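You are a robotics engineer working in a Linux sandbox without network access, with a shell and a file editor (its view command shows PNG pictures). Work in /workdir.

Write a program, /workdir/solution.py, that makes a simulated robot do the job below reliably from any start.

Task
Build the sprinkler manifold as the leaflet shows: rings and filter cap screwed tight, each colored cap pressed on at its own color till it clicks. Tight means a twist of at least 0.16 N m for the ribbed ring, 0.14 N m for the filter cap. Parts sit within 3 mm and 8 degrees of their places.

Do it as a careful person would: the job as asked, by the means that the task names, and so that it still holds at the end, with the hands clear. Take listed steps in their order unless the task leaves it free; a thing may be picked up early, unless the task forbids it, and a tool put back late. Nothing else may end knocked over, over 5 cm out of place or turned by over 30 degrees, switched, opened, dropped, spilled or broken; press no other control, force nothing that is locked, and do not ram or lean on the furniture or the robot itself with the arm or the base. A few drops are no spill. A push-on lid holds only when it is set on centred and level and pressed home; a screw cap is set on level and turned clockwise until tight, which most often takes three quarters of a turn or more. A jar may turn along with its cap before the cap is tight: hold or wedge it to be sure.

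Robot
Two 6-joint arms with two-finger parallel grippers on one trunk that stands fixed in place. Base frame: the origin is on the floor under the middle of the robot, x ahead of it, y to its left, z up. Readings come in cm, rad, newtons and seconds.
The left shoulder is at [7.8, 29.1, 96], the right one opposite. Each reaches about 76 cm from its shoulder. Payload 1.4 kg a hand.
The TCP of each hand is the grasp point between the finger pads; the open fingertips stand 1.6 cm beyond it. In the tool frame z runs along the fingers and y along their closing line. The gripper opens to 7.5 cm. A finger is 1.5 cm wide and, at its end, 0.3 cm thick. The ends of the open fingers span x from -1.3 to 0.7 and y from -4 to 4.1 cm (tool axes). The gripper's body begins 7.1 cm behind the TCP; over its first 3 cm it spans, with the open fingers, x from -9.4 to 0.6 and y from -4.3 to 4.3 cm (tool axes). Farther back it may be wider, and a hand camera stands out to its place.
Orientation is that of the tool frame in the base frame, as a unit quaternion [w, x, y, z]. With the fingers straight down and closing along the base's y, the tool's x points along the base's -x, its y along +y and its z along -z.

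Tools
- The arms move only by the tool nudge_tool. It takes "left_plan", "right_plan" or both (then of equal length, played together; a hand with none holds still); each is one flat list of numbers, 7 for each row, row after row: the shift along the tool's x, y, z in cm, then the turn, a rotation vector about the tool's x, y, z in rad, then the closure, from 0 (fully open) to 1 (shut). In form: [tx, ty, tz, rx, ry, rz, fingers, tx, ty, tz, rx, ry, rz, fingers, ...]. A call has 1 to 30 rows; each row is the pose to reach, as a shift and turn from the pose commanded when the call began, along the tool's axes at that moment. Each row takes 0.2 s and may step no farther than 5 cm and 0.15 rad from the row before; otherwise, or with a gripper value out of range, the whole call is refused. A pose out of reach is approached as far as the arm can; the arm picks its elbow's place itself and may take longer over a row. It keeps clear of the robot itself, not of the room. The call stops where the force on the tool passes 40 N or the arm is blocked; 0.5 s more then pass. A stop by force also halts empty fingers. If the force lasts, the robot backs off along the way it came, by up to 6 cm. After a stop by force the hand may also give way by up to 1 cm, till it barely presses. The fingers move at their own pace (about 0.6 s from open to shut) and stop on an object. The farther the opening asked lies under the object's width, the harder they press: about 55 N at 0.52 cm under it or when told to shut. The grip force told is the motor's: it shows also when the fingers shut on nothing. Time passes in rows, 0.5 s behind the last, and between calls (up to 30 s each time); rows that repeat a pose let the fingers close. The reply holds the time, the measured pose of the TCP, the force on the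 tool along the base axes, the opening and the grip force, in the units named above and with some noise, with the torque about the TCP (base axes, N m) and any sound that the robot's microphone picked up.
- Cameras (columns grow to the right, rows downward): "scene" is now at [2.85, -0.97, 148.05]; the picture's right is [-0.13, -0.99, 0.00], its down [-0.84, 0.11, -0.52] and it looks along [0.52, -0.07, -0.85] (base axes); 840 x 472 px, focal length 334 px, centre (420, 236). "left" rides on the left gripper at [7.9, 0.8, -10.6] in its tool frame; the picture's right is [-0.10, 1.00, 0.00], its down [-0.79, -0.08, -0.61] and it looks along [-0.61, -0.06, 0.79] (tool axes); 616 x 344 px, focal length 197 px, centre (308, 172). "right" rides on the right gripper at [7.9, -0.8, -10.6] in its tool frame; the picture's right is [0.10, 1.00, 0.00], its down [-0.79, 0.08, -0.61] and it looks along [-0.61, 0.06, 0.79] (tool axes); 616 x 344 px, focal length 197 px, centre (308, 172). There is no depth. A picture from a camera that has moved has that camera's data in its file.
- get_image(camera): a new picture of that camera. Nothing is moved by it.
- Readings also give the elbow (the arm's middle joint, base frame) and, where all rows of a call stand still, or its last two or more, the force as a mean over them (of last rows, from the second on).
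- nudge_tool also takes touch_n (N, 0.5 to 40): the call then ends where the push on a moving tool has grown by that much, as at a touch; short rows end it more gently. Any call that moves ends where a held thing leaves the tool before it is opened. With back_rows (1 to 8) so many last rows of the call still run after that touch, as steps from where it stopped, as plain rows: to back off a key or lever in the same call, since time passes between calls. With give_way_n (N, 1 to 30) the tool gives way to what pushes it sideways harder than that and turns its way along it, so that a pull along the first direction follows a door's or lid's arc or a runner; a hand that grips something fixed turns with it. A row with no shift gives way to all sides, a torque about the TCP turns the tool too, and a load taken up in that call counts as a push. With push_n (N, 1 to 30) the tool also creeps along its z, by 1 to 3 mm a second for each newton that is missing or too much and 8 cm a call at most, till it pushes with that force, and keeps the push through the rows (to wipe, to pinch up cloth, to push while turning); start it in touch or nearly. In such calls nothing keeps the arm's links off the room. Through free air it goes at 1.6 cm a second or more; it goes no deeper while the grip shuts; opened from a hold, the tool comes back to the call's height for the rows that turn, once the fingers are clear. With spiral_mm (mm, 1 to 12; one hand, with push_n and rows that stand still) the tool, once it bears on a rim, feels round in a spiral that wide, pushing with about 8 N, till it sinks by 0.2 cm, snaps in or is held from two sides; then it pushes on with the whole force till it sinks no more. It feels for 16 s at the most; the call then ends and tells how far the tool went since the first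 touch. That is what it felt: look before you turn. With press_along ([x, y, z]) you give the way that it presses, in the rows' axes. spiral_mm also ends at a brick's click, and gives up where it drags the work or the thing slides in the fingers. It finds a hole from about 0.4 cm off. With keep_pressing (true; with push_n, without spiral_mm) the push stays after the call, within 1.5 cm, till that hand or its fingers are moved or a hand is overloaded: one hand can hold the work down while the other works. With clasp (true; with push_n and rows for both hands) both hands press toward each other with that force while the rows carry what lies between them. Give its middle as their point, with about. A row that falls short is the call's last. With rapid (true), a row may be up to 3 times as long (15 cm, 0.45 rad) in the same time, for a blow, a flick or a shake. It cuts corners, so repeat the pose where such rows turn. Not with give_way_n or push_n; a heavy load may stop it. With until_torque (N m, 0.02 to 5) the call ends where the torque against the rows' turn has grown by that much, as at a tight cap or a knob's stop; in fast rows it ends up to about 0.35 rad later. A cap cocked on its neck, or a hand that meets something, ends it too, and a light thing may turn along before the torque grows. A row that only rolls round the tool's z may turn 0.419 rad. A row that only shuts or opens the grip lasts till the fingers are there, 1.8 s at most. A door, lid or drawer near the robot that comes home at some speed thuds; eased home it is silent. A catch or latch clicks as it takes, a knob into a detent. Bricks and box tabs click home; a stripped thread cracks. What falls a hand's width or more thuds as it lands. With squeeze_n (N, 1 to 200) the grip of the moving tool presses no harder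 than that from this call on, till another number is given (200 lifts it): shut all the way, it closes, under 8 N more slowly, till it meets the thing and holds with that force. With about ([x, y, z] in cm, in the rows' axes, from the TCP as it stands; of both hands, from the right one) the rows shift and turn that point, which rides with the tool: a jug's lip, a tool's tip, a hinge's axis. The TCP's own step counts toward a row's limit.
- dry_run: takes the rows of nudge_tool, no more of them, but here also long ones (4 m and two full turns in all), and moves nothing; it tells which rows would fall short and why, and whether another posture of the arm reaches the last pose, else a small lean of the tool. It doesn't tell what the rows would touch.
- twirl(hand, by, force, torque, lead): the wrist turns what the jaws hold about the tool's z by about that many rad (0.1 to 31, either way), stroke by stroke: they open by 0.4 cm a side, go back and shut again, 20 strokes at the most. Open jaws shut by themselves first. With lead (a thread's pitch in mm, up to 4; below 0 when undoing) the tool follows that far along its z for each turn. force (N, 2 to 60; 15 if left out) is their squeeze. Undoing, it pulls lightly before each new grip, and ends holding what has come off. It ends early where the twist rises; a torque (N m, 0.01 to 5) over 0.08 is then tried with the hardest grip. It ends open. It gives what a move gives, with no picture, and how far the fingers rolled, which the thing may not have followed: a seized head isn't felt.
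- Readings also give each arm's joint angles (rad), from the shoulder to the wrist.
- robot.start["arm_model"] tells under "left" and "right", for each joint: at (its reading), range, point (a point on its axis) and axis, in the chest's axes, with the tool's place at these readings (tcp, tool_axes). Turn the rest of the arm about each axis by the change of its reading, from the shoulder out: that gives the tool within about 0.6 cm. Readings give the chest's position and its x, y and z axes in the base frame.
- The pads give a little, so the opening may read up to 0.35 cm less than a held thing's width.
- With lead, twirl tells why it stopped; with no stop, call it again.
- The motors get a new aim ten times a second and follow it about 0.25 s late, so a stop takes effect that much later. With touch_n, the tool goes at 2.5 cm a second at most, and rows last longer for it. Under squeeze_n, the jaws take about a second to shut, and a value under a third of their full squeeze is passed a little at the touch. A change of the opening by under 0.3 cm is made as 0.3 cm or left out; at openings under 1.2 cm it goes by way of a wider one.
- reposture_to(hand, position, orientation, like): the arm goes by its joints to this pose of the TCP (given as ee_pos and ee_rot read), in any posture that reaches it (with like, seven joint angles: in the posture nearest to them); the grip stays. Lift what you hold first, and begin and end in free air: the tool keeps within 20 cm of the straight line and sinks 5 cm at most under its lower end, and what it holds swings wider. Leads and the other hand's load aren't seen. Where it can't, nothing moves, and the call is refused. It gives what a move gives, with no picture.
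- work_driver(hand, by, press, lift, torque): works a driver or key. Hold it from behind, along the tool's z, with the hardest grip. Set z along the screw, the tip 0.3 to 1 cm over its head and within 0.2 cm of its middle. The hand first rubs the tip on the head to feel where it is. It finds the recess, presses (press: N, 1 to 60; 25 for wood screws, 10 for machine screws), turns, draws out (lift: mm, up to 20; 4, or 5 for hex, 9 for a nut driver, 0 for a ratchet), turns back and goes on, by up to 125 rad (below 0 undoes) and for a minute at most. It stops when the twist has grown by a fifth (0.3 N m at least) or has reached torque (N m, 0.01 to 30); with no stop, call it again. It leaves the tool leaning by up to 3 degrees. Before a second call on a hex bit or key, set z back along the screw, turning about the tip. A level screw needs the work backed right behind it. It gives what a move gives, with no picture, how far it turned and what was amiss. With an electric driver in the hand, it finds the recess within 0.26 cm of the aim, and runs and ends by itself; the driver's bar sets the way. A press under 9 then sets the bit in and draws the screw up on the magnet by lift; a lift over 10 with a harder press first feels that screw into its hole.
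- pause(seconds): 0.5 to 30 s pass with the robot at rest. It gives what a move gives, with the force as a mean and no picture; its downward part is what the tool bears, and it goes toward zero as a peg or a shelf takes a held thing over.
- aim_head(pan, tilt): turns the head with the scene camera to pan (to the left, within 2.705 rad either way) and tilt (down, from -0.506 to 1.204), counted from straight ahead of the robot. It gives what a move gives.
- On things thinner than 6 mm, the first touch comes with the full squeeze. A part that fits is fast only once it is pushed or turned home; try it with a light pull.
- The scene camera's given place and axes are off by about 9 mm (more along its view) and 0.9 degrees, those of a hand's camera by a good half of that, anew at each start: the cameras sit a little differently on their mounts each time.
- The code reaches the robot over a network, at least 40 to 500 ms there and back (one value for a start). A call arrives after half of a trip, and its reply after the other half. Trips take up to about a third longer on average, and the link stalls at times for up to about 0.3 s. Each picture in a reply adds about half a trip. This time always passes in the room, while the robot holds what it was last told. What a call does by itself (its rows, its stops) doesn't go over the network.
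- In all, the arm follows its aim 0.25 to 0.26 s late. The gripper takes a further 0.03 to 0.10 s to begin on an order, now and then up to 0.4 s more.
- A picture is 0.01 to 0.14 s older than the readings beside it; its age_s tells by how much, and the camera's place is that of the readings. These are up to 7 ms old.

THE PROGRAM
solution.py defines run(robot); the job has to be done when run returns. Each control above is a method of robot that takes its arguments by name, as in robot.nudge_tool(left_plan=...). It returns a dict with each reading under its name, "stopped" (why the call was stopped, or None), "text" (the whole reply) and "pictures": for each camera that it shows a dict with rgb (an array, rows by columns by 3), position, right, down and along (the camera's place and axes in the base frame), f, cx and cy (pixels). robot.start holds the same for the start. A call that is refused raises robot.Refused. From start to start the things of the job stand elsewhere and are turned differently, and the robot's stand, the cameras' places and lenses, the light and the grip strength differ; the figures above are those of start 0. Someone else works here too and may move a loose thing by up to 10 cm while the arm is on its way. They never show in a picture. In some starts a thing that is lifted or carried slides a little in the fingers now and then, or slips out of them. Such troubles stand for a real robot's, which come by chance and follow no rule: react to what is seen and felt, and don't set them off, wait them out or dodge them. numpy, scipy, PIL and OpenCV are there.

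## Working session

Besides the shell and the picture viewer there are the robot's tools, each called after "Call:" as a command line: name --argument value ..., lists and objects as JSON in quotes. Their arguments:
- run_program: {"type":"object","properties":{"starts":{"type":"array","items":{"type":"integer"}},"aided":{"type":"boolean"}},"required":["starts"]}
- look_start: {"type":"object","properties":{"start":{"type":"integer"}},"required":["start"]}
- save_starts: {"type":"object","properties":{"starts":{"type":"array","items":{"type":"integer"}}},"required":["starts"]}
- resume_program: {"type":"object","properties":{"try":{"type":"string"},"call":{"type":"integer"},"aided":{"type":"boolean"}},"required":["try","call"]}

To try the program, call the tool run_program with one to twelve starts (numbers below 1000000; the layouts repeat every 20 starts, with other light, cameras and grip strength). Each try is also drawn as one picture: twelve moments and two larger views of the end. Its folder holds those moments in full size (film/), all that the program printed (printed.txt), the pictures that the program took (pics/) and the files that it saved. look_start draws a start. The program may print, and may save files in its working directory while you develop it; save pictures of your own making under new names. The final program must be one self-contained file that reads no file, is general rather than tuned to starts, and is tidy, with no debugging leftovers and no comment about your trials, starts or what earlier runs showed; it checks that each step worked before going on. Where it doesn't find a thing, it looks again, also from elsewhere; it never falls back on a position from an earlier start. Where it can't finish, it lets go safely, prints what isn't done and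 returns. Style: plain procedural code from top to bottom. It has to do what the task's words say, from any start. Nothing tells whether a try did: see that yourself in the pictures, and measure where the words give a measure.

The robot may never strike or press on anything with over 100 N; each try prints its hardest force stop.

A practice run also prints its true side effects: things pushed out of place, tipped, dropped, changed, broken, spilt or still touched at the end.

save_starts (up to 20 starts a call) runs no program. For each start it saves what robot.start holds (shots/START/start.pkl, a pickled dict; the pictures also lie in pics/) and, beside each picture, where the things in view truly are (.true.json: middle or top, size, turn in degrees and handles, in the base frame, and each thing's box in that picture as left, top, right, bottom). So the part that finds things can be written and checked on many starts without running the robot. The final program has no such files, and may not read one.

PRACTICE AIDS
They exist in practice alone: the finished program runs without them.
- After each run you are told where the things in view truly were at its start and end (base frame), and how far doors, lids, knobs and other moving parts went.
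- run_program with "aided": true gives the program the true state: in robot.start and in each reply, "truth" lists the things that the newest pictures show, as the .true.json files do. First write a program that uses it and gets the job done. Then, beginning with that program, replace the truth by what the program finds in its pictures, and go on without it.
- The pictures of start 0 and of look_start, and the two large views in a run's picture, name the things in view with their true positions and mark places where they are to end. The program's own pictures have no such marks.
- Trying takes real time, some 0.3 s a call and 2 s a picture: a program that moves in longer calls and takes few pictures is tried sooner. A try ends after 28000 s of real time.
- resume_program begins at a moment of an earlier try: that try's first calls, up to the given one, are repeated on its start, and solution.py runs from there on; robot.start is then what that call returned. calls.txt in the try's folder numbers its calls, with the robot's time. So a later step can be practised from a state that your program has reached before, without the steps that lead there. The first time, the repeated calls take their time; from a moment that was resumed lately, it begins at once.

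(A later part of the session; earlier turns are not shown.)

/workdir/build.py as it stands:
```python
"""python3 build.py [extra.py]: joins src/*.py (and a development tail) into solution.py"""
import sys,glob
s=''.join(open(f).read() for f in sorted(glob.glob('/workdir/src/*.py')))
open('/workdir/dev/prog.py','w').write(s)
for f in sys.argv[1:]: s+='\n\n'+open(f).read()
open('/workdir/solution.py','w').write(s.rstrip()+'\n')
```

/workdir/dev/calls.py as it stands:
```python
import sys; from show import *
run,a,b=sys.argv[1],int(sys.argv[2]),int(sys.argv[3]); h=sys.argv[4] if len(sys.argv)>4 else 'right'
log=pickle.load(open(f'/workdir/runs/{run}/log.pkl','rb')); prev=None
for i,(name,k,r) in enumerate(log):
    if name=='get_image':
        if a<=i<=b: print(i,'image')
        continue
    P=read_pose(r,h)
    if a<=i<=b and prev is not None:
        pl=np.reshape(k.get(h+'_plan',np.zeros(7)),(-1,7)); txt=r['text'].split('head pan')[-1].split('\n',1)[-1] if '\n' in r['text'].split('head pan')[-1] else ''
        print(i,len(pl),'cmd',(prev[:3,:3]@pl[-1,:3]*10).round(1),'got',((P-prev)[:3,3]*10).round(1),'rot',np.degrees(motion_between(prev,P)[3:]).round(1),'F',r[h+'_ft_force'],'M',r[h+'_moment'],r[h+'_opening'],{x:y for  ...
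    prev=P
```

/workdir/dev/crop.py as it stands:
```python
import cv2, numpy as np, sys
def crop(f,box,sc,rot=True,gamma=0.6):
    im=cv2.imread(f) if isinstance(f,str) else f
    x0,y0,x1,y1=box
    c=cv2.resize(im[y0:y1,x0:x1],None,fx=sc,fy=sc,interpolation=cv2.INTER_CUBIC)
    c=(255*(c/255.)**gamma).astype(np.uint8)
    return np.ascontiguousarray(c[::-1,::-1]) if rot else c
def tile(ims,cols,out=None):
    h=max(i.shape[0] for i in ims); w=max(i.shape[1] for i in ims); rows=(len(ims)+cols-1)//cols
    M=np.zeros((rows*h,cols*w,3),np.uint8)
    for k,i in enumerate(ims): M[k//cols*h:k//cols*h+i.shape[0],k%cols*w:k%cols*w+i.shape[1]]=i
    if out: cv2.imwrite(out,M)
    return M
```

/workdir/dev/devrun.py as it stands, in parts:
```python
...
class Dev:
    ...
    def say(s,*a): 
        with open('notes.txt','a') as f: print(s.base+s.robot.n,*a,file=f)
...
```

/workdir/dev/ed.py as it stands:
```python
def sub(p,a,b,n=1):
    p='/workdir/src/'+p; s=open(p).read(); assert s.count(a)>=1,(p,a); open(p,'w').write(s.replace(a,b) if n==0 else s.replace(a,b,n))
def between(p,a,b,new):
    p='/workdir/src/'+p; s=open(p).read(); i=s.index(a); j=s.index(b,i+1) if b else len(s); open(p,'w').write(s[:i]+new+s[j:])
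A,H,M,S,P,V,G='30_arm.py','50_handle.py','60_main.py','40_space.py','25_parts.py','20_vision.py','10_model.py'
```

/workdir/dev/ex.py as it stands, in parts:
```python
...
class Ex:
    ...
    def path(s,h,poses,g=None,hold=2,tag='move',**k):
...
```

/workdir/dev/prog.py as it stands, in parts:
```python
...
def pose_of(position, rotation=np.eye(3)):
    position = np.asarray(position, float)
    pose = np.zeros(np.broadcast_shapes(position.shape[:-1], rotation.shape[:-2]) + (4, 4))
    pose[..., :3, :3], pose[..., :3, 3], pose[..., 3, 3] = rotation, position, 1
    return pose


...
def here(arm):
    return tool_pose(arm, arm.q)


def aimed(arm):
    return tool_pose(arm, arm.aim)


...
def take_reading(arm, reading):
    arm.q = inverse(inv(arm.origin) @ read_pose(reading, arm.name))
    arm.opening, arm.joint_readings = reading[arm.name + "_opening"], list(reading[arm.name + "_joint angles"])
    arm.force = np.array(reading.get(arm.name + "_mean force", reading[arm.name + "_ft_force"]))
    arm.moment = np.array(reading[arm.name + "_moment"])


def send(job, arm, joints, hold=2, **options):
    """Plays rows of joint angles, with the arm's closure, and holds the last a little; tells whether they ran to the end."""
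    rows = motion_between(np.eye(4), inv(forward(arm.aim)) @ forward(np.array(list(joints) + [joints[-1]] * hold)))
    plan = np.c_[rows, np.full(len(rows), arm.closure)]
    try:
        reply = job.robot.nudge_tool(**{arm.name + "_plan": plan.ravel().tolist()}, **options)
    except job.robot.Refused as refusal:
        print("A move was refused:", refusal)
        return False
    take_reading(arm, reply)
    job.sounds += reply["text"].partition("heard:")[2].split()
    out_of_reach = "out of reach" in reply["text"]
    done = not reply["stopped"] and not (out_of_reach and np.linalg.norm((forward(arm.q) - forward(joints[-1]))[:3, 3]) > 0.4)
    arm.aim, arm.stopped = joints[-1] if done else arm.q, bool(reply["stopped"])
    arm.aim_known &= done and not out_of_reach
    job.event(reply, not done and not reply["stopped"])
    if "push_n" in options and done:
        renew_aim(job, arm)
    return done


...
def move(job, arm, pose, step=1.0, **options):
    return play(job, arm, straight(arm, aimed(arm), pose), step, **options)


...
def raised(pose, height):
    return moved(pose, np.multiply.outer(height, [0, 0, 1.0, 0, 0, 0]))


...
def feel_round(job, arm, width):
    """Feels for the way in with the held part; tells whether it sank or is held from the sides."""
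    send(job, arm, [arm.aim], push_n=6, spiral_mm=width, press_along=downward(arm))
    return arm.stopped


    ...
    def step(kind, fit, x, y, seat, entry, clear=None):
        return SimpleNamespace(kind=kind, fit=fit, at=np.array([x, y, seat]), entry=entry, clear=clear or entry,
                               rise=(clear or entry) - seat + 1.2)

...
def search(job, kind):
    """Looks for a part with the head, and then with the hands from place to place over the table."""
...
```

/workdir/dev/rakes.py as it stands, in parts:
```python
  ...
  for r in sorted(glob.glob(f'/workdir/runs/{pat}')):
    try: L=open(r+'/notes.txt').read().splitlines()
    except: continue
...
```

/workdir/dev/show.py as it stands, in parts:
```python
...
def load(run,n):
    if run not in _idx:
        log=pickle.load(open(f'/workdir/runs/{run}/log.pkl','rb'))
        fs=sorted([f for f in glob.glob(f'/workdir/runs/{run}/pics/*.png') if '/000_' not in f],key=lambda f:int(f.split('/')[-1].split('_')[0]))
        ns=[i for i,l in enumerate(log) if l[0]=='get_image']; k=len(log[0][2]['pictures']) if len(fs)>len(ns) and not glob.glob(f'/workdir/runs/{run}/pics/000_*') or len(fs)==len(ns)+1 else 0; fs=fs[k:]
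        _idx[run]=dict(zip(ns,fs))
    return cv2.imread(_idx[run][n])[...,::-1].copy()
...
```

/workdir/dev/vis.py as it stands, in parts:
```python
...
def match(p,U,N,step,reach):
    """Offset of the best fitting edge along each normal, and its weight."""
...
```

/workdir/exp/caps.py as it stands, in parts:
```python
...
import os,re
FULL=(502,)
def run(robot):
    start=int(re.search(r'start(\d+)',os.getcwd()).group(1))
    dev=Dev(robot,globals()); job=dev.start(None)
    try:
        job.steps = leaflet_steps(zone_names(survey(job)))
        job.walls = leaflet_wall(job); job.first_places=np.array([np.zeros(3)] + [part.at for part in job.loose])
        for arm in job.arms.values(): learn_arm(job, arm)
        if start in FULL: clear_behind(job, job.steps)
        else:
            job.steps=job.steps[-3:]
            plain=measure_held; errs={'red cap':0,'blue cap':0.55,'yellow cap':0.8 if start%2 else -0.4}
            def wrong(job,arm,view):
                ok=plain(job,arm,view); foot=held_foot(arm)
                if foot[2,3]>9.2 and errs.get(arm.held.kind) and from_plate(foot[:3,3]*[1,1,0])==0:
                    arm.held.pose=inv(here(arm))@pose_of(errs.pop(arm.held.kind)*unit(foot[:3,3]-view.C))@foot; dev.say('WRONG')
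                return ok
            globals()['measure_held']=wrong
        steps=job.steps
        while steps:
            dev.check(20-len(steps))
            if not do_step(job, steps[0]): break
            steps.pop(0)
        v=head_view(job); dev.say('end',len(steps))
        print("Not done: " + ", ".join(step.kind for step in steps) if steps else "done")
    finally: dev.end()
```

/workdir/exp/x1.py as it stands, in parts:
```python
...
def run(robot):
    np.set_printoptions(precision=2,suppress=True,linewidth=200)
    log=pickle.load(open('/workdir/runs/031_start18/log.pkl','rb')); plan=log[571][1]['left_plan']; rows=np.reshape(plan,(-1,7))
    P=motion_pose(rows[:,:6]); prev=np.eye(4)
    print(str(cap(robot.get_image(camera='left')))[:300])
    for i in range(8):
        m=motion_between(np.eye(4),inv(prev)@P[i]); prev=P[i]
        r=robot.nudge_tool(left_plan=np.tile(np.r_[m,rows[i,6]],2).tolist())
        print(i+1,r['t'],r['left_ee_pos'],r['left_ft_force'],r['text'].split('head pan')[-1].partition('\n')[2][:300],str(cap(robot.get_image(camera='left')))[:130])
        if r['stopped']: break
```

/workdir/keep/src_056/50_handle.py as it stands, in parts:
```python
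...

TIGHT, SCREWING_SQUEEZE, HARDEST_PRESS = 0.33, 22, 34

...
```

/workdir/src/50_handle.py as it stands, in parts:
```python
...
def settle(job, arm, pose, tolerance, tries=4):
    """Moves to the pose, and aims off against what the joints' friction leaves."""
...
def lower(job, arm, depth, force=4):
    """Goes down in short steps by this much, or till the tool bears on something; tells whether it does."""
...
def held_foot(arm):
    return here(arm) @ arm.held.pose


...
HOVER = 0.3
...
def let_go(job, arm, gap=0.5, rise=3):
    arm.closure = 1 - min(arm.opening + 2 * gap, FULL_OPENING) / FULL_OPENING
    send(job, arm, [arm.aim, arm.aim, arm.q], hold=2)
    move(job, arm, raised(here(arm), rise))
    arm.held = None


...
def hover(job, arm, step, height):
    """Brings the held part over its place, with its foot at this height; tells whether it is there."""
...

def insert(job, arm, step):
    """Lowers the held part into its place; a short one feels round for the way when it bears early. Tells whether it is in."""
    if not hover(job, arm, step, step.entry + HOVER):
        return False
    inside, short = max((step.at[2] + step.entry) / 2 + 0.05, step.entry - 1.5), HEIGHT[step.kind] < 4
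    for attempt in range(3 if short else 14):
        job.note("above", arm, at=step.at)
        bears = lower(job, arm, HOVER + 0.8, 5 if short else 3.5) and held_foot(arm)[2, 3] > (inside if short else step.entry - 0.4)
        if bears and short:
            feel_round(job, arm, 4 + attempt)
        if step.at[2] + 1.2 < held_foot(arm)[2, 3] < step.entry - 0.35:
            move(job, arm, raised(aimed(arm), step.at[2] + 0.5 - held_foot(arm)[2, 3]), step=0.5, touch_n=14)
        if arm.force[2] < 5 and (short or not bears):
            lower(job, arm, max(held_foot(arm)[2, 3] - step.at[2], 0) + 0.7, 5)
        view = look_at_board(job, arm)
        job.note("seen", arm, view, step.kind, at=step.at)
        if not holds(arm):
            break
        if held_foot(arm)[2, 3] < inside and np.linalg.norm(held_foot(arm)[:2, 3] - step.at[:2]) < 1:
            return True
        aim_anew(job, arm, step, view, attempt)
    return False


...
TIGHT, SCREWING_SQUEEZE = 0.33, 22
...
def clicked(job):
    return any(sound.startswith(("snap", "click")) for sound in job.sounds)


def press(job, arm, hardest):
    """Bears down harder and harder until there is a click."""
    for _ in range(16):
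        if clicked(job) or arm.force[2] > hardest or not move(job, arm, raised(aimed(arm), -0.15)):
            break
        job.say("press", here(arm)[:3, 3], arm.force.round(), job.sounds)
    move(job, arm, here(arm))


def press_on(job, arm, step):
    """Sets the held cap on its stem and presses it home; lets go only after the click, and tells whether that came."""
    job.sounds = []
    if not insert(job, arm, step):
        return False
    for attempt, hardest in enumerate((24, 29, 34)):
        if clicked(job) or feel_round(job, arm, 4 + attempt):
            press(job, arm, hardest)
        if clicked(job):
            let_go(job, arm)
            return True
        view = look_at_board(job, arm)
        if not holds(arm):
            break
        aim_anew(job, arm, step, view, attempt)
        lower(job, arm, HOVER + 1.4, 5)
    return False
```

Call:
run_program --starts '[502,505,514,602,603,608,609,615]'

```text
start 502: the program ran to its end; ended at 3005 s after 1602 calls; force stops 0; side effects: none; picture: runs/058_start502/film.png
truly, at the start (base frame, cm): valve diaphragm middle [40.6, -3.2, 74.8], turned -132.0 degrees; valve spring middle [49.5, 14.4, 74.8], turned 177.0 degrees; valve bonnet middle [47.3, 41.6, 75.3], turned -176.0 degrees; solenoid coil middle [49.9, -45.6, 75.5], turned 178.0 degrees; valve diaphragm middle [69.1, 22.4, 74.8], turned -139.0 degrees; valve spring middle [48.3, 20.7, 74.8], turned -114.0 degrees; valve bonnet middle [56.6, 35.8, 75.3], turned -112.0 degrees; solenoid coil middle [58.2, -45.0, 75.5], turned -78.0 degrees; valve diaphragm middle [57.3, 15.6, 74.8], turned -119.0 degrees; valve spring middle [73.3, -24.6, 74.8], turned 145.0 degrees; valve bonnet middle [44.9, 30.2,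 75.3], turned 15.0 degrees; solenoid coil middle [75.2, -47.1, 75.5], turned -22.0 degrees; filter screen middle [69.0, 15.1, 76.8], turned 3.0 degrees; ribbed ring middle [43.1, -37.9, 74.7], turned -109.0 degrees; red zone cap middle [43.9, -26.5, 74.7], turned -12.0 degrees; ribbed ring middle [57.3, -36.9, 74.7], turned -91.0 degrees
truly, at the end (base frame, cm): valve bonnet middle [59.0, -5.0, 80.9], turned 110.0 degrees; solenoid coil middle [53.0, -13.7, 80.3], turned -143.0 degrees; valve bonnet middle [58.9, -22.3, 80.9], turned 153.0 degrees; solenoid coil middle [53.0, -5.0, 80.3], turned -37.0 degrees; valve bonnet middle [59.0, -13.7, 80.9], turned -50.0 degrees; solenoid coil middle [53.1, -22.4, 80.3], turned -3.0 degrees; ribbed ring middle [59.0, -13.7, 80.1], turned -116.0 degrees; red zone cap middle [53.0, -5.0, 82.6], turned 8.0 degrees; ribbed ring middle [59.0, -5.0, 80.2], turned -72.0 degrees; blue zone cap middle [53.0, -13.7, 82.6], turned -1.0 degrees; ribbed ring middle [59.0, -22.4, 80.1], turned -8.0 degrees; yellow zone cap middle [53.0, -22.4, 82.6], turned -98.0 degrees; filter cap middle [59.0, 4.0, 80.8], turned -153.0 degrees
done
wall 2433 cpu 89 t 3004.7

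start 505: the program ran to its end; ended at 495 s after 287 calls; force stops 0; side effects: none; picture: runs/058_start505/film.png
truly, at the start (base frame, cm): valve diaphragm middle [38.3, -3.8, 74.8], turned 83.0 degrees; valve spring middle [36.6, 13.1, 74.8], turned 179.0 degrees; valve bonnet middle [76.6, 15.4, 75.3], turned -75.0 degrees; solenoid coil middle [42.5, -52.1, 75.5], turned 175.0 degrees; valve diaphragm middle [60.5, 20.5, 74.8], turned -15.0 degrees; valve spring middle [38.6, 5.4, 74.8], turned -142.0 degrees; valve bonnet middle [52.1, 19.3, 75.3], turned 20.0 degrees; solenoid coil middle [38.0, -15.7, 75.5], turned -63.0 degrees; valve diaphragm middle [67.7, 12.5, 74.8], turned 106.0 degrees; valve spring middle [37.8, -10.1, 74.8], turned -17.0 degrees; valve bonnet middle [66.7, 5.0, 75.3], turned -174.0 degrees; solenoid coil middle [73.6, -40.9, 75.5], turned 48.0 degrees; filter screen middle [40.5, 22.7, 76.8], turned 35.0 degrees; ribbed ring middle [41.1, -43.7, 74.7], turned -89.0 degrees; red zone cap middle [49.7, -37.6, 74.7], turned 33.0 degrees; ribbed ring middle [51.3, -50.1, 74.7], turned 81.0 degrees
truly, at the end (base frame, cm): valve diaphragm middle [38.3, -3.8, 74.8], turned 83.0 degrees; valve spring middle [36.6, 13.1, 74.8], turned 179.0 degrees; valve bonnet middle [76.6, 15.4, 75.3], turned -75.0 degrees; solenoid coil middle [42.5, -52.1, 75.5], turned 175.0 degrees; valve diaphragm middle [60.5, 20.5, 74.8], turned -15.0 degrees; valve spring middle [38.6, 5.4, 74.8], turned -142.0 degrees; valve bonnet middle [52.1, 19.3, 75.3], turned 20.0 degrees; solenoid coil middle [38.0, -15.7, 75.5], turned -63.0 degrees; valve diaphragm middle [67.7, 12.5, 74.8], turned 106.0 degrees; valve spring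 middle [37.8, -10.1, 74.8], turned -17.0 degrees; valve bonnet middle [66.7, 5.0, 75.3], turned -174.0 degrees; solenoid coil middle [73.6, -40.9, 75.5], turned 48.0 degrees; filter screen middle [40.5, 22.7, 76.8], turned 35.0 degrees; ribbed ring middle [41.1, -43.7, 74.7], turned -89.0 degrees; red zone cap middle [48.0, -10.0, 82.6], turned 69.0 degrees; ribbed ring middle [51.3, -50.1, 74.7], turned 81.0 degrees
done
wall 407 cpu 18 t 495.1

start 514: the program ran to its end; ended at 852 s after 432 calls; force stops 0; side effects: none; picture: runs/058_start514/film.png
truly, at the start (base frame, cm): valve diaphragm middle [43.2, 16.2, 74.8], turned -160.0 degrees; valve spring middle [21.0, -6.7, 74.8], turned -67.0 degrees; valve bonnet middle [61.2, 19.4, 75.3], turned 147.0 degrees; solenoid coil middle [28.0, -28.2, 75.5], turned 8.0 degrees; valve diaphragm middle [26.9, 31.6, 74.8], turned -56.0 degrees; valve spring middle [26.6, -6.3, 74.8], turned 22.0 degrees; valve bonnet middle [30.4, 19.0, 75.3], turned -53.0 degrees; solenoid coil middle [48.2, -50.0, 75.5], turned 81.0 degrees; valve diaphragm middle [48.9, 24.2, 74.8], turned -68.0 degrees; valve spring middle [56.6, -7.2, 74.8], turned -113.0 degrees; valve bonnet middle [40.8, 31.1, 75.3], turned 60.0 degrees; solenoid coil middle [53.8, -28.0, 75.5], turned -174.0 degrees; filter screen middle [56.0, 10.1, 76.8], turned -82.0 degrees; ribbed ring middle [32.3, -40.4, 74.7], turned 38.0 degrees; red zone cap middle [23.2, -12.7, 74.7], turned -138.0 degrees; ribbed ring middle [43.4, -35.5, 74.7], turned -43.0 degrees
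truly, at the end (base frame, cm): valve diaphragm middle [43.2, 16.2, 74.8], turned -160.0 degrees; valve spring middle [21.0, -6.7, 74.8], turned -67.0 degrees; valve bonnet middle [61.2, 19.4, 75.3], turned 147.0 degrees; solenoid coil middle [28.0, -28.2, 75.5], turned 8.0 degrees; valve diaphragm middle [26.9, 31.6, 74.8], turned -56.0 degrees; valve spring middle [26.6, -6.3, 74.8], turned 22.0 degrees; valve bonnet middle [30.4, 19.0, 75.3], turned -53.0 degrees; solenoid coil middle [48.2, -50.0, 75.5], turned 81.0 degrees; valve diaphragm middle [48.9, 24.2, 74.8], turned -68.0 degrees; valve spring middle [56.6, -7.2, 74.8], turned -113.0 degrees; valve bonnet middle [40.8, 31.1, 75.3], turned 60.0 degrees; solenoid coil middle [53.8, -28.0, 75.5], turned -174.0 degrees; filter screen middle [56.0, 10.1, 76.8], turned -82.0 degrees; ribbed ring middle [32.3, -40.4, 74.7], turned 38.0 degrees; red zone cap middle [38.0, -5.0, 82.6], turned -123.0 degrees; ribbed ring middle [43.4, -35.5, 74.7], turned -43.0 degrees
done
wall 699 cpu 22 t 851.7

start 602: the program ran to its end; ended at 439 s after 231 calls; force stops 0; side effects: none; picture: runs/058_start602/film.png
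truly, at the start (base frame, cm): valve diaphragm middle [40.6, -3.2, 74.8], turned -132.0 degrees; valve spring middle [49.5, 14.4, 74.8], turned 177.0 degrees; valve bonnet middle [47.3, 41.6, 75.3], turned -176.0 degrees; solenoid coil middle [49.9, -45.6, 75.5], turned 178.0 degrees; valve diaphragm middle [69.1, 22.4, 74.8], turned -139.0 degrees; valve spring middle [48.3, 20.7, 74.8], turned -114.0 degrees; valve bonnet middle [56.6, 35.8, 75.3], turned -112.0 degrees; solenoid coil middle [58.2, -45.0, 75.5], turned -78.0 degrees; valve diaphragm middle [57.3, 15.6, 74.8], turned -119.0 degrees; valve spring middle [73.3, -24.6, 74.8], turned 145.0 degrees; valve bonnet middle [44.9, 30.2, 75.3], turned 15.0 degrees; solenoid coil middle [75.2, -47.1, 75.5], turned -22.0 degrees; filter screen middle [69.0, 15.1, 76.8], turned 3.0 degrees; ribbed ring middle [43.1, -37.9, 74.7], turned -109.0 degrees; red zone cap middle [43.9, -26.5, 74.7], turned -12.0 degrees; ribbed ring middle [57.3, -36.9, 74.7], turned -91.0 degrees
truly, at the end (base frame, cm): valve diaphragm middle [40.6, -3.2, 74.8], turned -132.0 degrees; valve spring middle [49.5, 14.4, 74.8], turned 177.0 degrees; valve bonnet middle [47.3, 41.6, 75.3], turned -176.0 degrees; solenoid coil middle [49.9, -45.6, 75.5], turned 178.0 degrees; valve diaphragm middle [69.1, 22.4, 74.8], turned -139.0 degrees; valve spring middle [48.3, 20.7, 74.8], turned -114.0 degrees; valve bonnet middle [56.6, 35.8, 75.3], turned -112.0 degrees; solenoid coil middle [58.2, -45.0, 75.5], turned -78.0 degrees; valve diaphragm middle [57.3, 15.6, 74.8], turned -119.0 degrees; valve spring middle [73.3, -24.6, 74.8], turned 145.0 degrees; valve bonnet middle [44.9, 30.2, 75.3], turned 15.0 degrees; solenoid coil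 middle [75.2, -47.1, 75.5], turned -22.0 degrees; filter screen middle [69.0, 15.1, 76.8], turned 3.0 degrees; ribbed ring middle [43.1, -37.9, 74.7], turned -109.0 degrees; red zone cap middle [53.0, -5.0, 82.6], turned 9.0 degrees; ribbed ring middle [57.3, -36.9, 74.7], turned -91.0 degrees
done
wall 344 cpu 12 t 438.5

start 603: the program ran to its end; ended at 1088 s after 576 calls; force stops 0; side effects: none; picture: runs/058_start603/film.png
truly, at the start (base frame, cm): valve diaphragm middle [37.5, 5.1, 74.8], turned -114.0 degrees; valve spring middle [31.7, 5.0, 74.8], turned -53.0 degrees; valve bonnet middle [33.9, 13.7, 75.3], turned 163.0 degrees; solenoid coil middle [32.3, -45.8, 75.5], turned 41.0 degrees; valve diaphragm middle [32.4, -11.2, 74.8], turned 54.0 degrees; valve spring middle [30.8, -19.1, 74.8], turned -88.0 degrees; valve bonnet middle [55.4, 27.2, 75.3], turned 150.0 degrees; solenoid coil middle [39.9, -52.7, 75.5], turned -86.0 degrees; valve diaphragm middle [74.4, 8.9, 74.8], turned 23.0 degrees; valve spring middle [27.3, -34.2, 74.8], turned 167.0 degrees; valve bonnet middle [53.1, 15.7, 75.3], turned -16.0 degrees; solenoid coil middle [54.4, -48.8, 75.5], turned 50.0 degrees; filter screen middle [60.7, -5.1, 76.8], turned -86.0 degrees; ribbed ring middle [43.6, -43.4, 74.7], turned -26.0 degrees; red zone cap middle [33.7, -29.9, 74.7], turned 52.0 degrees; ribbed ring middle [59.2, -40.1, 74.7], turned 68.0 degrees
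truly, at the end (base frame, cm): valve diaphragm middle [37.5, 5.1, 74.8], turned -114.0 degrees; valve spring middle [31.7, 5.0, 74.8], turned -53.0 degrees; valve bonnet middle [33.9, 13.7, 75.3], turned 163.0 degrees; solenoid coil middle [32.3, -45.8, 75.5], turned 41.0 degrees; valve diaphragm middle [32.4, -11.2, 74.8], turned 54.0 degrees; valve spring middle [30.8, -19.1, 74.8], turned -88.0 degrees; valve bonnet middle [55.4, 27.2, 75.3], turned 150.0 degrees; solenoid coil middle [39.9, -52.7, 75.5], turned -86.0 degrees; valve diaphragm middle [74.4, 8.9, 74.8], turned 23.0 degrees; valve spring middle [27.3, -34.2, 74.8], turned 167.0 degrees; valve bonnet middle [53.1, 15.7, 75.3], turned -16.0 degrees; solenoid coil middle [54.4, -48.8, 75.5], turned 50.0 degrees; filter screen middle [60.7, -5.1, 76.8], turned -86.0 degrees; ribbed ring middle [43.6, -43.4, 74.7], turned -26.0 degrees; red zone cap middle [43.0, -15.0, 82.6], turned 48.0 degrees; ribbed ring middle [59.2, -40.1, 74.7], turned 68.0 degrees
done
wall 895 cpu 29 t 1087.7

start 608: the program ran to its end; ended at 1102 s after 544 calls; force stops 0; side effects: none; picture: runs/058_start608/film.png
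truly, at the start (base frame, cm): valve diaphragm middle [30.3, 10.3, 74.8], turned 147.0 degrees; valve spring middle [32.5, 0.6, 74.8], turned -28.0 degrees; valve bonnet middle [51.0, 4.7, 75.3], turned 119.0 degrees; solenoid coil middle [29.4, -53.5, 75.5], turned 142.0 degrees; valve diaphragm middle [65.8, 8.4, 74.8], turned 154.0 degrees; valve spring middle [60.6, -21.6, 74.8], turned 73.0 degrees; valve bonnet middle [63.6, -4.9, 75.3], turned 6.0 degrees; solenoid coil middle [32.6, -59.5, 75.5], turned 168.0 degrees; valve diaphragm middle [45.1, 24.0, 74.8], turned 60.0 degrees; valve spring middle [33.7, -7.6, 74.8], turned 96.0 degrees; valve bonnet middle [31.3, 27.0, 75.3], turned -35.0 degrees; solenoid coil middle [66.0, -47.7, 75.5], turned 26.0 degrees; filter screen middle [56.1, 26.6, 76.8], turned 85.0 degrees; ribbed ring middle [38.2, -45.5, 74.7], turned -108.0 degrees; red zone cap middle [34.3, -34.1, 74.7], turned -175.0 degrees; ribbed ring middle [52.3, -44.7, 74.7], turned 85.0 degrees
truly, at the end (base frame, cm): valve diaphragm middle [30.3, 10.3, 74.8], turned 147.0 degrees; valve spring middle [32.5, 0.6, 74.8], turned -28.0 degrees; valve bonnet middle [51.0, 4.7, 75.3], turned 119.0 degrees; solenoid coil middle [29.4, -53.5, 75.5], turned 142.0 degrees; valve diaphragm middle [65.8, 8.4, 74.8], turned 154.0 degrees; valve spring middle [60.6, -21.6, 74.8], turned 73.0 degrees; valve bonnet middle [63.6, -4.9, 75.3], turned 6.0 degrees; solenoid coil middle [32.6, -59.5, 75.5], turned 168.0 degrees; valve diaphragm middle [45.1, 24.0, 74.8], turned 60.0 degrees; valve spring middle [33.7, -7.6, 74.8], turned 96.0 degrees; valve bonnet middle [31.3, 27.0, 75.3], turned -35.0 degrees; solenoid coil middle [66.0, -47.7, 75.5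], turned 26.0 degrees; filter screen middle [56.1, 26.6, 76.8], turned 85.0 degrees; ribbed ring middle [38.2, -45.5, 74.7], turned -108.0 degrees; red zone cap middle [43.0, -15.0, 82.6], turned -124.0 degrees; ribbed ring middle [52.3, -44.7, 74.7], turned 85.0 degrees
done
wall 929 cpu 27 t 1101.6

start 609: the program ran to its end; ended at 361 s after 224 calls; force stops 0; side effects: none; picture: runs/058_start609/film.png
truly, at the start (base frame, cm): valve diaphragm middle [72.0, -11.5, 74.8], turned -97.0 degrees; valve spring middle [72.9, -19.3, 74.8], turned 48.0 degrees; valve bonnet middle [40.2, -14.9, 75.3], turned -127.0 degrees; solenoid coil middle [72.6, -25.4, 75.5], turned -21.0 degrees; valve diaphragm middle [45.2, 19.3, 74.8], turned 125.0 degrees; valve spring middle [40.6, -2.2, 74.8], turned 14.0 degrees; valve bonnet middle [44.5, 30.6, 75.3], turned 152.0 degrees; solenoid coil middle [71.7, -58.6, 75.5], turned -93.0 degrees; valve diaphragm middle [49.6, 10.0, 74.8], turned 128.0 degrees; valve spring middle [43.3, -25.7, 74.8], turned -75.0 degrees; valve bonnet middle [53.3, 18.7, 75.3], turned 133.0 degrees; solenoid coil middle [44.0, -54.8, 75.5], turned 115.0 degrees; filter screen middle [49.7, 4.2, 76.8], turned -15.0 degrees; ribbed ring middle [46.0, -44.2, 74.7], turned -92.0 degrees; red zone cap middle [38.3, -38.0, 74.7], turned -90.0 degrees; ribbed ring middle [54.2, -48.1, 74.7], turned -71.0 degrees
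truly, at the end (base frame, cm): valve diaphragm middle [72.0, -11.5, 74.8], turned -97.0 degrees; valve spring middle [72.9, -19.3, 74.8], turned 48.0 degrees; valve bonnet middle [40.2, -14.9, 75.3], turned -127.0 degrees; solenoid coil middle [72.6, -25.4, 75.5], turned -21.0 degrees; valve diaphragm middle [45.2, 19.3, 74.8], turned 125.0 degrees; valve spring middle [40.6, -2.2, 74.8], turned 14.0 degrees; valve bonnet middle [44.5, 30.6, 75.3], turned 152.0 degrees; solenoid coil middle [71.7, -58.6, 75.5], turned -93.0 degrees; valve diaphragm middle [49.6, 10.0, 74.8], turned 128.0 degrees; valve spring middle [43.3, -25.7, 74.8], turned -75.0 degrees; valve bonnet middle [53.3, 18.7, 75.3], turned 133.0 degrees; solenoid coil middle [44.0, -54.8, 75.5], turned 115.0 degrees; filter screen middle [49.7, 4.2, 76.8], turned -15.0 degrees; ribbed ring middle [46.0, -44.2, 74.7], turned -92.0 degrees; red zone cap middle [53.0, -15.0, 82.6], turned -59.0 degrees; ribbed ring middle [54.2, -48.1, 74.7], turned -71.0 degrees
done
wall 317 cpu 12 t 360.6

start 615: the program ran to its end; ended at 873 s after 407 calls; force stops 0; side effects: none; picture: runs/058_start615/film.png
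truly, at the start (base frame, cm): valve diaphragm middle [32.8, -5.3, 74.8], turned -25.0 degrees; valve spring middle [44.3, 0.1, 74.8], turned -130.0 degrees; valve bonnet middle [33.6, 15.7, 75.3], turned 106.0 degrees; solenoid coil middle [26.1, -64.8, 75.5], turned -79.0 degrees; valve diaphragm middle [27.1, -24.7, 74.8], turned -127.0 degrees; valve spring middle [29.1, 0.9, 74.8], turned -116.0 degrees; valve bonnet middle [50.9, 4.3, 75.3], turned 102.0 degrees; solenoid coil middle [34.4, -62.9, 75.5], turned -99.0 degrees; valve diaphragm middle [56.9, 12.9, 74.8], turned 154.0 degrees; valve spring middle [25.1, -46.9, 74.8], turned -109.0 degrees; valve bonnet middle [26.1, -17.9, 75.3], turned -93.0 degrees; solenoid coil middle [31.9, -73.3, 75.5], turned -128.0 degrees; filter screen middle [53.6, -6.8, 76.8], turned -135.0 degrees; ribbed ring middle [26.4, -57.0, 74.7], turned 68.0 degrees; red zone cap middle [36.8, -52.5, 74.7], turned -96.0 degrees; ribbed ring middle [45.8, -55.9, 74.7], turned -97.0 degrees
truly, at the end (base frame, cm): valve diaphragm middle [32.8, -5.3, 74.8], turned -25.0 degrees; valve spring middle [44.3, 0.1, 74.8], turned -130.0 degrees; valve bonnet middle [33.6, 15.7, 75.3], turned 106.0 degrees; solenoid coil middle [26.1, -64.8, 75.5], turned -79.0 degrees; valve diaphragm middle [27.1, -24.7, 74.8], turned -127.0 degrees; valve spring middle [29.1, 0.9, 74.8], turned -116.0 degrees; valve bonnet middle [50.9, 4.3, 75.3], turned 102.0 degrees; solenoid coil middle [34.4, -62.9, 75.5], turned -99.0 degrees; valve diaphragm middle [56.9, 12.9, 74.8], turned 154.0 degrees; valve spring middle [25.1, -46.9, 74.8], turned -109.0 degrees; valve bonnet middle [26.1, -17.9, 75.3], turned -93.0 degrees; solenoid coil middle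 [31.9, -73.3, 75.5], turned -128.0 degrees; filter screen middle [53.6, -6.8, 76.8], turned -135.0 degrees; ribbed ring middle [26.4, -57.0, 74.7], turned 68.0 degrees; red zone cap middle [38.0, -25.0, 82.6], turned -49.0 degrees; ribbed ring middle [45.8, -55.9, 74.7], turned -97.0 degrees
done
wall 699 cpu 22 t 872.0
```

```bash
cd /workdir/dev && python3 - <<'E' 2>&1 | cut -c1-260 | head -120
from show import *
import glob,re,os
for d in sorted(glob.glob('/workdir/runs/058_start*')):
    log=pickle.load(open(d+'/log.pkl','rb')); notes=open(d+'/notes.txt').read().split('\n')
    ev=[(int(l.split()[0]),'\n  '+d[-3:]+' '+l.split()[2]) for l in notes if re.match(r'\d+ take (red|blue|yellow) cap',l)]
    ev+=[(int(l.split()[0]),'W') for l in notes if 'WRONG' in l]
    a=min(e[0] for e in ev); prev=None
    for i,(name,k,r) in enumerate(log):
        if name=='get_image': continue
        h='left' if 'left_plan' in k else 'right'
        if i>a and name=='nudge_tool':
            if 'spiral_mm' in k:
                dz=r[h+'_ee_pos'][2]-prev[h+'_ee_pos'][2]
                ev.append((i,'%s%d(%.2f)'%('S' if r['stopped'] else 'n',k['spiral_mm'],dz)))
            hd=r['text'].partition('heard:')[2]
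            if 'snap' in hd or 'click' in hd: ev.append((i,'CLICK%d'%r[h+'_ft_force'][2]))
        prev=r
    print(' '.join(e[1] for e in sorted(ev)),end='')
log=pickle.load(open('/workdir/runs/058_start603/log.pkl','rb'))
print()
for name,k,r in log:
    if 'spiral_mm' in k and not r['stopped']: print(r['text'][:200].replace('\n',' | ')); print(r['text'][-250:].replace('\n',' | ')); break
E
```

```text
  502 red n4(0.01) n5(0.04) n6(0.02) 
  502 red n4(-0.03) n5(0.04) S6(-0.86) CLICK17 
  502 blue n4(-0.08) n5(0.04) n6(-0.02) 
  502 blue S4(-0.79) n4(-0.14) n5(-0.14) S6(-0.86) CLICK18 
  502 yellow n4(-0.06) n5(-0.65) n6(-0.76) 
  502 yellow n4(-0.08) n5(-0.78) S6(-0.80) CLICK13
  505 red S4(-0.71) n4(-0.17) S5(-0.75) CLICK11 
  505 blue W n4(-0.04) n5(-0.03) n6(-0.03) 
  505 blue S4(-0.74) n4(-0.10) S5(-0.79) CLICK13 
  505 yellow W n4(-0.02) S5(-0.77) CLICK11
  514 red S4(-0.78) n4(-0.16) S5(-0.81) CLICK9 
  514 blue W n4(-0.09) n5(-0.08) n6(-0.10) 
  514 blue n4(0.02) n5(-0.06) S6(-0.83) CLICK15 
  514 yellow W n4(-0.11) n5(-0.14) n6(-0.18) 
  514 yellow n4(0.00) S5(-0.82) CLICK16
  602 red S4(-0.78) n4(-0.10) S5(-0.79) CLICK17 
  602 blue W S5(-0.75) n4(-0.13) n5(-0.04) S6(-0.81) CLICK14 
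  602 yellow W n4(-0.10) CLICK0 S5(0.02)
  603 red n4(0.01) n5(-0.04) n6(-0.03) 
  603 red n4(-0.04) S5(-0.74) n4(-0.10) n5(-0.01) n6(0.00) 
  603 red n4(-0.06) n5(-0.04) S6(-0.77) CLICK12 
  603 blue W n4(0.00) n5(-0.02) S6(-0.74) CLICK14 
  603 yellow W n4(-0.03) n5(0.08) S6(-1.66) 
  603 yellow S4(-0.76) n4(-0.14) S5(-0.75) CLICK17
  608 red n4(-0.03) n5(-0.02) S6(-0.77) CLICK14 
  608 blue W n4(-0.04) n5(-0.01) n6(0.00) 
  608 blue S4(-0.75) n4(-0.13) n5(0.00) n6(0.00) 
  608 blue n4(0.00) n5(0.00) S6(-0.77) CLICK19 
  608 yellow W n4(-0.06) n5(-0.02) n6(-0.01) 
  608 yellow n4(-0.04) n5(-0.04) S6(-0.79) CLICK10
  609 red n4(-0.12) S5(-0.75) CLICK19 
  609 blue W n4(-0.02) n5(-0.03) S6(-0.78) CLICK12 
  609 yellow W n4(-0.08) S5(-0.79) CLICK16
  615 red n4(-0.02) n5(-0.05) n6(-0.08) 
  615 red n4(-0.06) n5(-0.06) n6(-0.05) 
  615 red n4(-0.04) n5(-0.06) S6(-0.76) CLICK17 
  615 blue W S4(-0.84) CLICK10 
  615 yellow W n4(-0.03) S5(-0.78) CLICK8
t: 126.5 | left_ee_pos: [16.09, 47.86, 99.93] | left_ee_rot: [-0.001, -0.48, 0.877, 0.002] | left_ft_force: [-0.3, 0.2, 0.1] | left_mean force: [0.02, -0.01, 0.01] | left_moment: [0.01, 0.04, -0.01] | left_openin
low a turn about the tool's z of: [2.094, -2.094] | the right tool went since the first touch: [-0.01, 0.02, -0.01] | chest position: [0.0, 0.01, 96.0] | chest axes: [[1.0, 0.0, 0.0001], [0.0, 1.0, 0.0], [-0.0001, 0.0, 1.0]] | head pan, tilt: [-0.248, 1.028]
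```

```bash
cd /workdir/dev && python3 - <<'E' 2>&1 | cut -c1-600 | head -40
from show import *
import glob,re,os
ins=[];rim=[];pre=[]
for d in sorted(glob.glob('/workdir/runs/0[45]*_start*')):
    if '058' in d or not os.path.exists(d+'/notes.txt'): continue
    L=open(d+'/notes.txt').read().split('\n'); cap=False
    for j,l in enumerate(L):
        if re.match(r'\d+ take ',l): cap=bool(re.match(r'\d+ take (red|blue|yellow) cap',l))
        if cap and re.match(r'\d+ seen',l):
            z=float(re.search(r'\[(.*?)\]',l).group(1).split()[2])
            (ins if ' press ' in L[j+1] or ' placed' in L[j+1] or 'heard' in L[j+1] else rim).append(z)
print(len(ins),np.sort(ins)); print(len(rim),np.sort(rim))
E
grep -n "WRONG" -A7 ../runs/058_start505/notes.txt | cut -c1-150 | head -30; grep -c "!!" ../runs/058_start502/notes.txt;  grep "!!" ../runs/058_start502/notes.txt | cut -c1-150 | head
```

```text
64 [7.1  7.66 7.7  7.72 7.74 7.76 7.76 7.77 7.77 7.78 7.78 7.79 7.79 7.79 7.79 7.8  7.8  7.8  7.81 7.81 7.81 7.82 7.82 7.82 7.82 7.82 7.82 7.83 7.83 7.83 7.84 7.84 7.84 7.84 7.84 7.85 7.85 7.85 7.85
 7.85 7.86 7.86 7.86 7.87 7.87 7.87 7.87 7.87 7.88 7.88 7.89 7.89 7.89 7.89 7.89 7.89 7.9  7.9  7.92 7.93 7.94 7.95 7.96 8.  ]
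7 [8.36 8.4  8.49 8.62 8.63 8.71 8.75]
40:101 WRONG
41-108 above [-0.02 -0.04  8.91] F [ 1.  0. -0.] tilt 0.15
42-115 seen [-0.05  0.03  8.26] F [4. 1. 7.] tilt 0.15
43-117 renew True [0.01 0.03 0.11]
44-118 held blue cap [-4.19 -4.14  7.97] d [0.24 0.14 0.2 ] [-0.  0.  0.] 23 0.72
45-118 anew 0.73 [0.21 0.25 0.12]
46-134 renew True [-0.01  0.1   0.07]
47-135 held blue cap [-4.23 -4.46  7.93] d [-0.01 -0.11 -0.04] [0.  0.1 0. ] 17 0.47
--
92:249 WRONG
93-254 above [-0.02  0.03  8.99] F [0. 0. 0.] tilt 0.09
94-261 seen [0.05 0.07 8.17] F [ 2. -0.  5.] tilt 0.1
95-263 renew True [-0.03  0.11  0.11]
96-264 held yellow cap [ -4.29 -13.01   8.25] d [ 0.06 -0.04  0.07] [-0.  0.  0.] 20 0.59
97-264 anew 0.45 [-0.27  0.04  0.85]
98-275 !! False stopped in row 3 (right hand): it sank and bears again, or is held from two sides; the commanded pose is now the measured one 'stopped
99-276 press [ -4.49 -13.4    9.85] [-3. -0.  2.] []
11
677 !! False stopped in row 6 (left hand): the torque grew by the amount asked; the commanded pose is now the measured one 'stopped in row 6 (left han
770 !! False stopped in row 4 (right hand): the torque grew by the amount asked; the commanded pose is now the measured one 'stopped in row 4 (right h
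842 !! False stopped in row 13 (right hand): the torque grew by the amount asked; the commanded pose is now the measured one 'stopped in row 13 (right
928 !! False stopped in row 13 (right hand): the torque grew by the amount asked; the commanded pose is now the measured one 'stopped in row 13 (right
1215 !! False stopped in row 3 (right hand): it sank and bears again, or is held from two sides; the commanded pose is now the measured one 'stopped i
1226 !! False None 'heard: snap'
1366 !! False stopped in row 3 (right hand): it sank and bears again, or is held from two sides; the commanded pose is now the measured one 'stopped i
1397 !! False stopped in row 3 (right hand): it sank and bears again, or is held from two sides; the commanded pose is now the measured one 'stopped i
1407 !! False None 'heard: snap'
1587 !! False stopped in row 3 (right hand): it sank and bears again, or is held from two sides; the commanded pose is now the measured one 'stopped i
```

```bash
cd /workdir/dev && tail -16 ../runs/058_start602/notes.txt | cut -c1-150; python3 calls.py 058_start602 203 228 right 40 | cut -c1-170; python3 - <<'E' 2>&1 | cut -c1-200
from show import *
import glob,collections,os
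c=collections.Counter()
for d in sorted(glob.glob('/workdir/runs/05[128]_start*')):
    for name,k,r in pickle.load(open(d+'/log.pkl','rb')):
        hd=r.get('text','').partition('heard:')[2].strip()
        if hd: c[name,hd[:40]]+=1
print(c)
E
```

```text
188 table yellow cap [-17.56  -3.75  -0.05] d [ 0.02 -0.11 -0.05] [0. 0. 0.] 44 0.56
190 table yellow cap [-17.57  -3.66   0.02] d [-0.    0.05  0.02] [0. 0. 0.] 57 0.73
193 held yellow cap [-17.59  -3.75   1.84] d [0.03 0.03 0.03] [-0.   0.1  0. ] 21 0.68
193 route 12.0 5
195 held yellow cap [ -4.53 -13.31   9.99] d [-0.05 -0.07  0.01] [ 0.  -0.1 -0. ] 14 0.52
195 WRONG
199 above [ 0.   -0.01  9.02] F [-4. -1. -0.] tilt 0.2
207 seen [-0.12 -0.03  8.11] F [ 2. -0.  6.] tilt 0.2
209 renew True [ 0.03 -0.1   0.19]
210 held yellow cap [ -4.52 -13.1    8.16] d [0.   0.04 0.02] [ 0. -0.  0.] 19 0.63
210 anew 0.54 [-0.12 -0.01  0.31]
224 !! False stopped in row 3 (right hand): it sank and bears again, or is held from two sides; the commanded pose is now the measured one 'heard: sna
228 placed yellow cap [ -4.31 -13.09   7.85] d [0.09 0.   0.  ] [0. 0. 0.] 65 0.97
228 likeness 1.0
230 renew True [-0.02 -0.01 -0.01]
231 end 0
203 3 cmd [ 0.   0.  -1.8] got [ 0.1  0.1 -1.7] rot [0. 0. 0.] F [0.5, -0.5, 0.8] M [0.03, 0.07, 0.01] 1.75  
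204 3 cmd [ 0.   0.  -1.8] got [ 0.4 -0.2 -1.7] rot [-0.1 -0.1 -0. ] F [-0.6, -0.2, 0.6] M [0.0, 0.01, 0.03] 1.75  
205 3 cmd [ 0.   0.  -1.8] got [-0.2  0.3 -1.5] rot [-0.   0.1  0. ] F [-0.7, -1.0, 1.6] M [0.03, -0.02, 0.05] 1.75  
206 3 cmd [ 0.   0.  -1.9] got [ 0.   0.  -0.4] rot [0. 0. 0.] F [1.7, -0.4, 4.5] M [0.04, -0.03, 0.02] 1.75  
207 image
208 3 cmd [-0. -0. -0.] got [-0.2  0.9 -1. ] rot [-0.6 -0.   0.1] F [-5.2, -2.0, 6.6] M [-0.06, -0.09, -0.04] 1.75 {'push_n': 6, 'spiral_mm': 4, 'press_along': [0.1985403
209 1 cmd [0. 0. 0.] got [ 0.3 -1.   1.9] rot [-0.1 -0.1 -0. ] F [-0.4, -0.5, 1.8] M [-0.01, -0.03, -0.03] 1.75 {'hand': 'right', 'position': [52.620000000000005, -22.229
210 image
211 4 cmd [-0.2 -1.1 12.8] got [-0.4 -1.  10.2] rot [-0.1  0.1 -0.1] F [1.5, 0.1, -0.3] M [-0.05, -0.02, 0.0] 1.75  
212 3 cmd [ 1.2 -0.1 -3. ] got [ 0.9  0.4 -0.7] rot [ 0.8  0.  -0. ] F [-3.3, 0.0, -1.0] M [-0.03, 0.02, -0.01] 1.75  
213 image
214 3 cmd [ 0.1 -2.2 -0. ] got [-0.5 -2.  -1.3] rot [0. 0. 0.] F [1.8, -0.4, -0.4] M [-0.01, 0.01, -0.01] 1.75  
215 3 cmd [ 0.4  0.1 -0.2] got [0. 0. 0.] rot [0. 0. 0.] F [2.3, 0.2, 0.7] M [-0.01, 0.0, 0.01] 1.75  
216 3 cmd [ 0.1  0.  -0. ] got [1.5 0.4 0.5] rot [ 0.  -0.1 -0. ] F [-3.3, 0.4, -0.7] M [-0.05, 0.0, 0.0] 1.75  
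217 3 cmd [-0.7 -0.2 -0.3] got [-1.1 -0.2 -0.9] rot [-0.   0.1  0. ] F [2.4, 0.0, 0.6] M [0.0, 0.01, -0.01] 1.75  
218 3 cmd [ 0.   0.  -2.1] got [-0.7 -0.1 -1.8] rot [ 0.   0.1 -0.1] F [1.3, 0.7, 0.5] M [0.0, 0.02, -0.03] 1.75  
219 3 cmd [ 0.   0.  -2.1] got [ 0.3  0.  -2.3] rot [-0.  -0.   0.1] F [-0.1, -0.2, 0.8] M [-0.01, 0.04, 0.0] 1.75  
220 3 cmd [ 0.   0.  -2.1] got [ 0.8 -0.3 -1.1] rot [ 0.  -0.1 -0.1] F [-0.7, 1.2, 0.2] M [-0.03, 0.02, -0.02] 1.75  
221 3 cmd [ 0.   0.  -2.1] got [-0.4  0.4 -2.9] rot [-0.  -0.   0.1] F [1.0, 1.1, 1.4] M [0.0, 0.05, -0.01] 1.75  
222 3 cmd [ 0.   0.  -2.1] got [ 0.   0.2 -0.4] rot [0. 0. 0.] F [3.5, 0.5, 4.3] M [0.01, 0.0, -0.01] 1.75  
223 3 cmd [ 0.   0.  -2.1] got [-0.4 -0.2 -0.5] rot [0. 0. 0.] F [4.3, 1.5, 6.4] M [-0.03, 0.0, 0.03] 1.75  
224 3 cmd [-0. -0. -0.] got [ 0.9 -0.1  0.2] rot [ 0.3  3.3 -0.1] F [-8.8, -0.2, -0.3] M [0.02, -0.1, 0.02] 1.75 {'push_n': 6, 'spiral_mm': 5, 'press_along': [0.196436566
stopped in row 3 : it sank a
225 3 cmd [ 0.  0. -0.] got [ 0.   0.2 -0.1] rot [-0.  -0.   0.1] F [-4.5, -1.0, 0.2] M [0.05, -0.08, 0.03] 1.75  
226 5 cmd [-0.   0.2 -0.1] got [ 1.3 -0.2 -0.3] rot [-0.2 -0.2  0.1] F [-3.6, -0.9, 0.7] M [0.02, -0.01, 0.02] 2.74  
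227 5 cmd [ 1.  -0.3 29.7] got [ 0.5 -0.5 28.4] rot [ 0.   0.  -0.1] F [-1.3, -0.6, -0.5] M [0.02, -0.01, 0.0] 2.74  
228 image
Counter({('nudge_tool', 'snap'): 80, ('nudge_tool', 'snap\nstops so far: 1'): 3, ('nudge_tool', 'thud'): 1, ('nudge_tool', 'thud\nstopped in row 6 (right hand): the '): 1, ('reposture_to', 'thud, thud
```

```bash
cd /workdir && cp keep/src_056/*.py src/ && cd dev && python3 - <<'E'
from ed import *
sub(H,"TIGHT, SCREWING_SQUEEZE, HARDEST_PRESS = 0.33, 22, 34","TIGHT, SCREWING_SQUEEZE, HARDEST_PRESS = 0.33, 22, 32")
sub(H,"def insert(job, arm, step):","def insert(job, arm, step, slack=0.05):")
sub(H,"(step.at[2] + step.entry) / 2 + 0.05, step.entry - 1.5)","(step.at[2] + step.entry) / 2 + slack, step.entry - 1.5)")
between(H,"def press(job, arm, hardest):",None,'''def press_on(job, arm, step):
    """Sets the held cap on its stem and bears down harder and harder; lets go only after a click, and tells whether it came."""
    job.sounds = []
    if not insert(job, arm, step, slack=-0.12):
        return False
    for _ in range(22):
        if clicked(job) or arm.force[2] > HARDEST_PRESS or not move(job, arm, raised(aimed(arm), -0.15)):
            break
        job.say("press", here(arm)[:3, 3], arm.force.round(), job.sounds)
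    move(job, arm, here(arm))
    if clicked(job):
        let_go(job, arm)
    return clicked(job)


''')
E
cd /workdir && diff keep/src_056/50_handle.py src/50_handle.py | cut -c1-150 | grep "^>" ; grep -n "press(" src/*.py
python3 - <<'E'
s=open('/workdir/exp/caps.py').read()
s=s.replace("FULL=(502,)","FULL=()")
# on odd starts the blue cap is pressed on the rim on purpose, to exercise the path without a click
s=s.replace("            globals()['measure_held']=wrong\n","""            globals()['measure_held']=wrong
            if start%2:
                errs.pop('blue cap'); once=['blue cap']; ins=insert
                def on_rim(job,arm,step,slack=0.05):
                    if step.kind not in once: return ins(job,arm,step,slack)
                    once.clear(); hover(job,arm,step,step.entry+HOVER)
                    settle(job,arm,pose_of([0.35*np.cos(start),0.35*np.sin(start),0])@aimed(arm),0.04); lower(job,arm,1.2,5); dev.say('ON RIM',held_foot(arm)[:3,3]); return True
                globals()['insert']=on_rim
""")
open('/workdir/exp/caps.py','w').write(s)
E
python3 build.py exp/caps.py
```

```text
> def insert(job, arm, step, slack=0.05):
>     inside, short = max((step.at[2] + step.entry) / 2 + slack, step.entry - 1.5), HEIGHT[step.kind] < 4
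> TIGHT, SCREWING_SQUEEZE, HARDEST_PRESS = 0.33, 22, 32
>     """Sets the held cap on its stem and bears down harder and harder; lets go only after a click, and tells whether it came."""
>     if not insert(job, arm, step, slack=-0.12):
>     for _ in range(22):
>         if clicked(job) or arm.force[2] > HARDEST_PRESS or not move(job, arm, raised(aimed(arm), -0.15)):
>             break
>         job.say("press", here(arm)[:3, 3], arm.force.round(), job.sounds)
>     move(job, arm, here(arm))
>     if clicked(job):
>         let_go(job, arm)
src/30_arm.py:135:    with suppress(job.robot.Refused):
```

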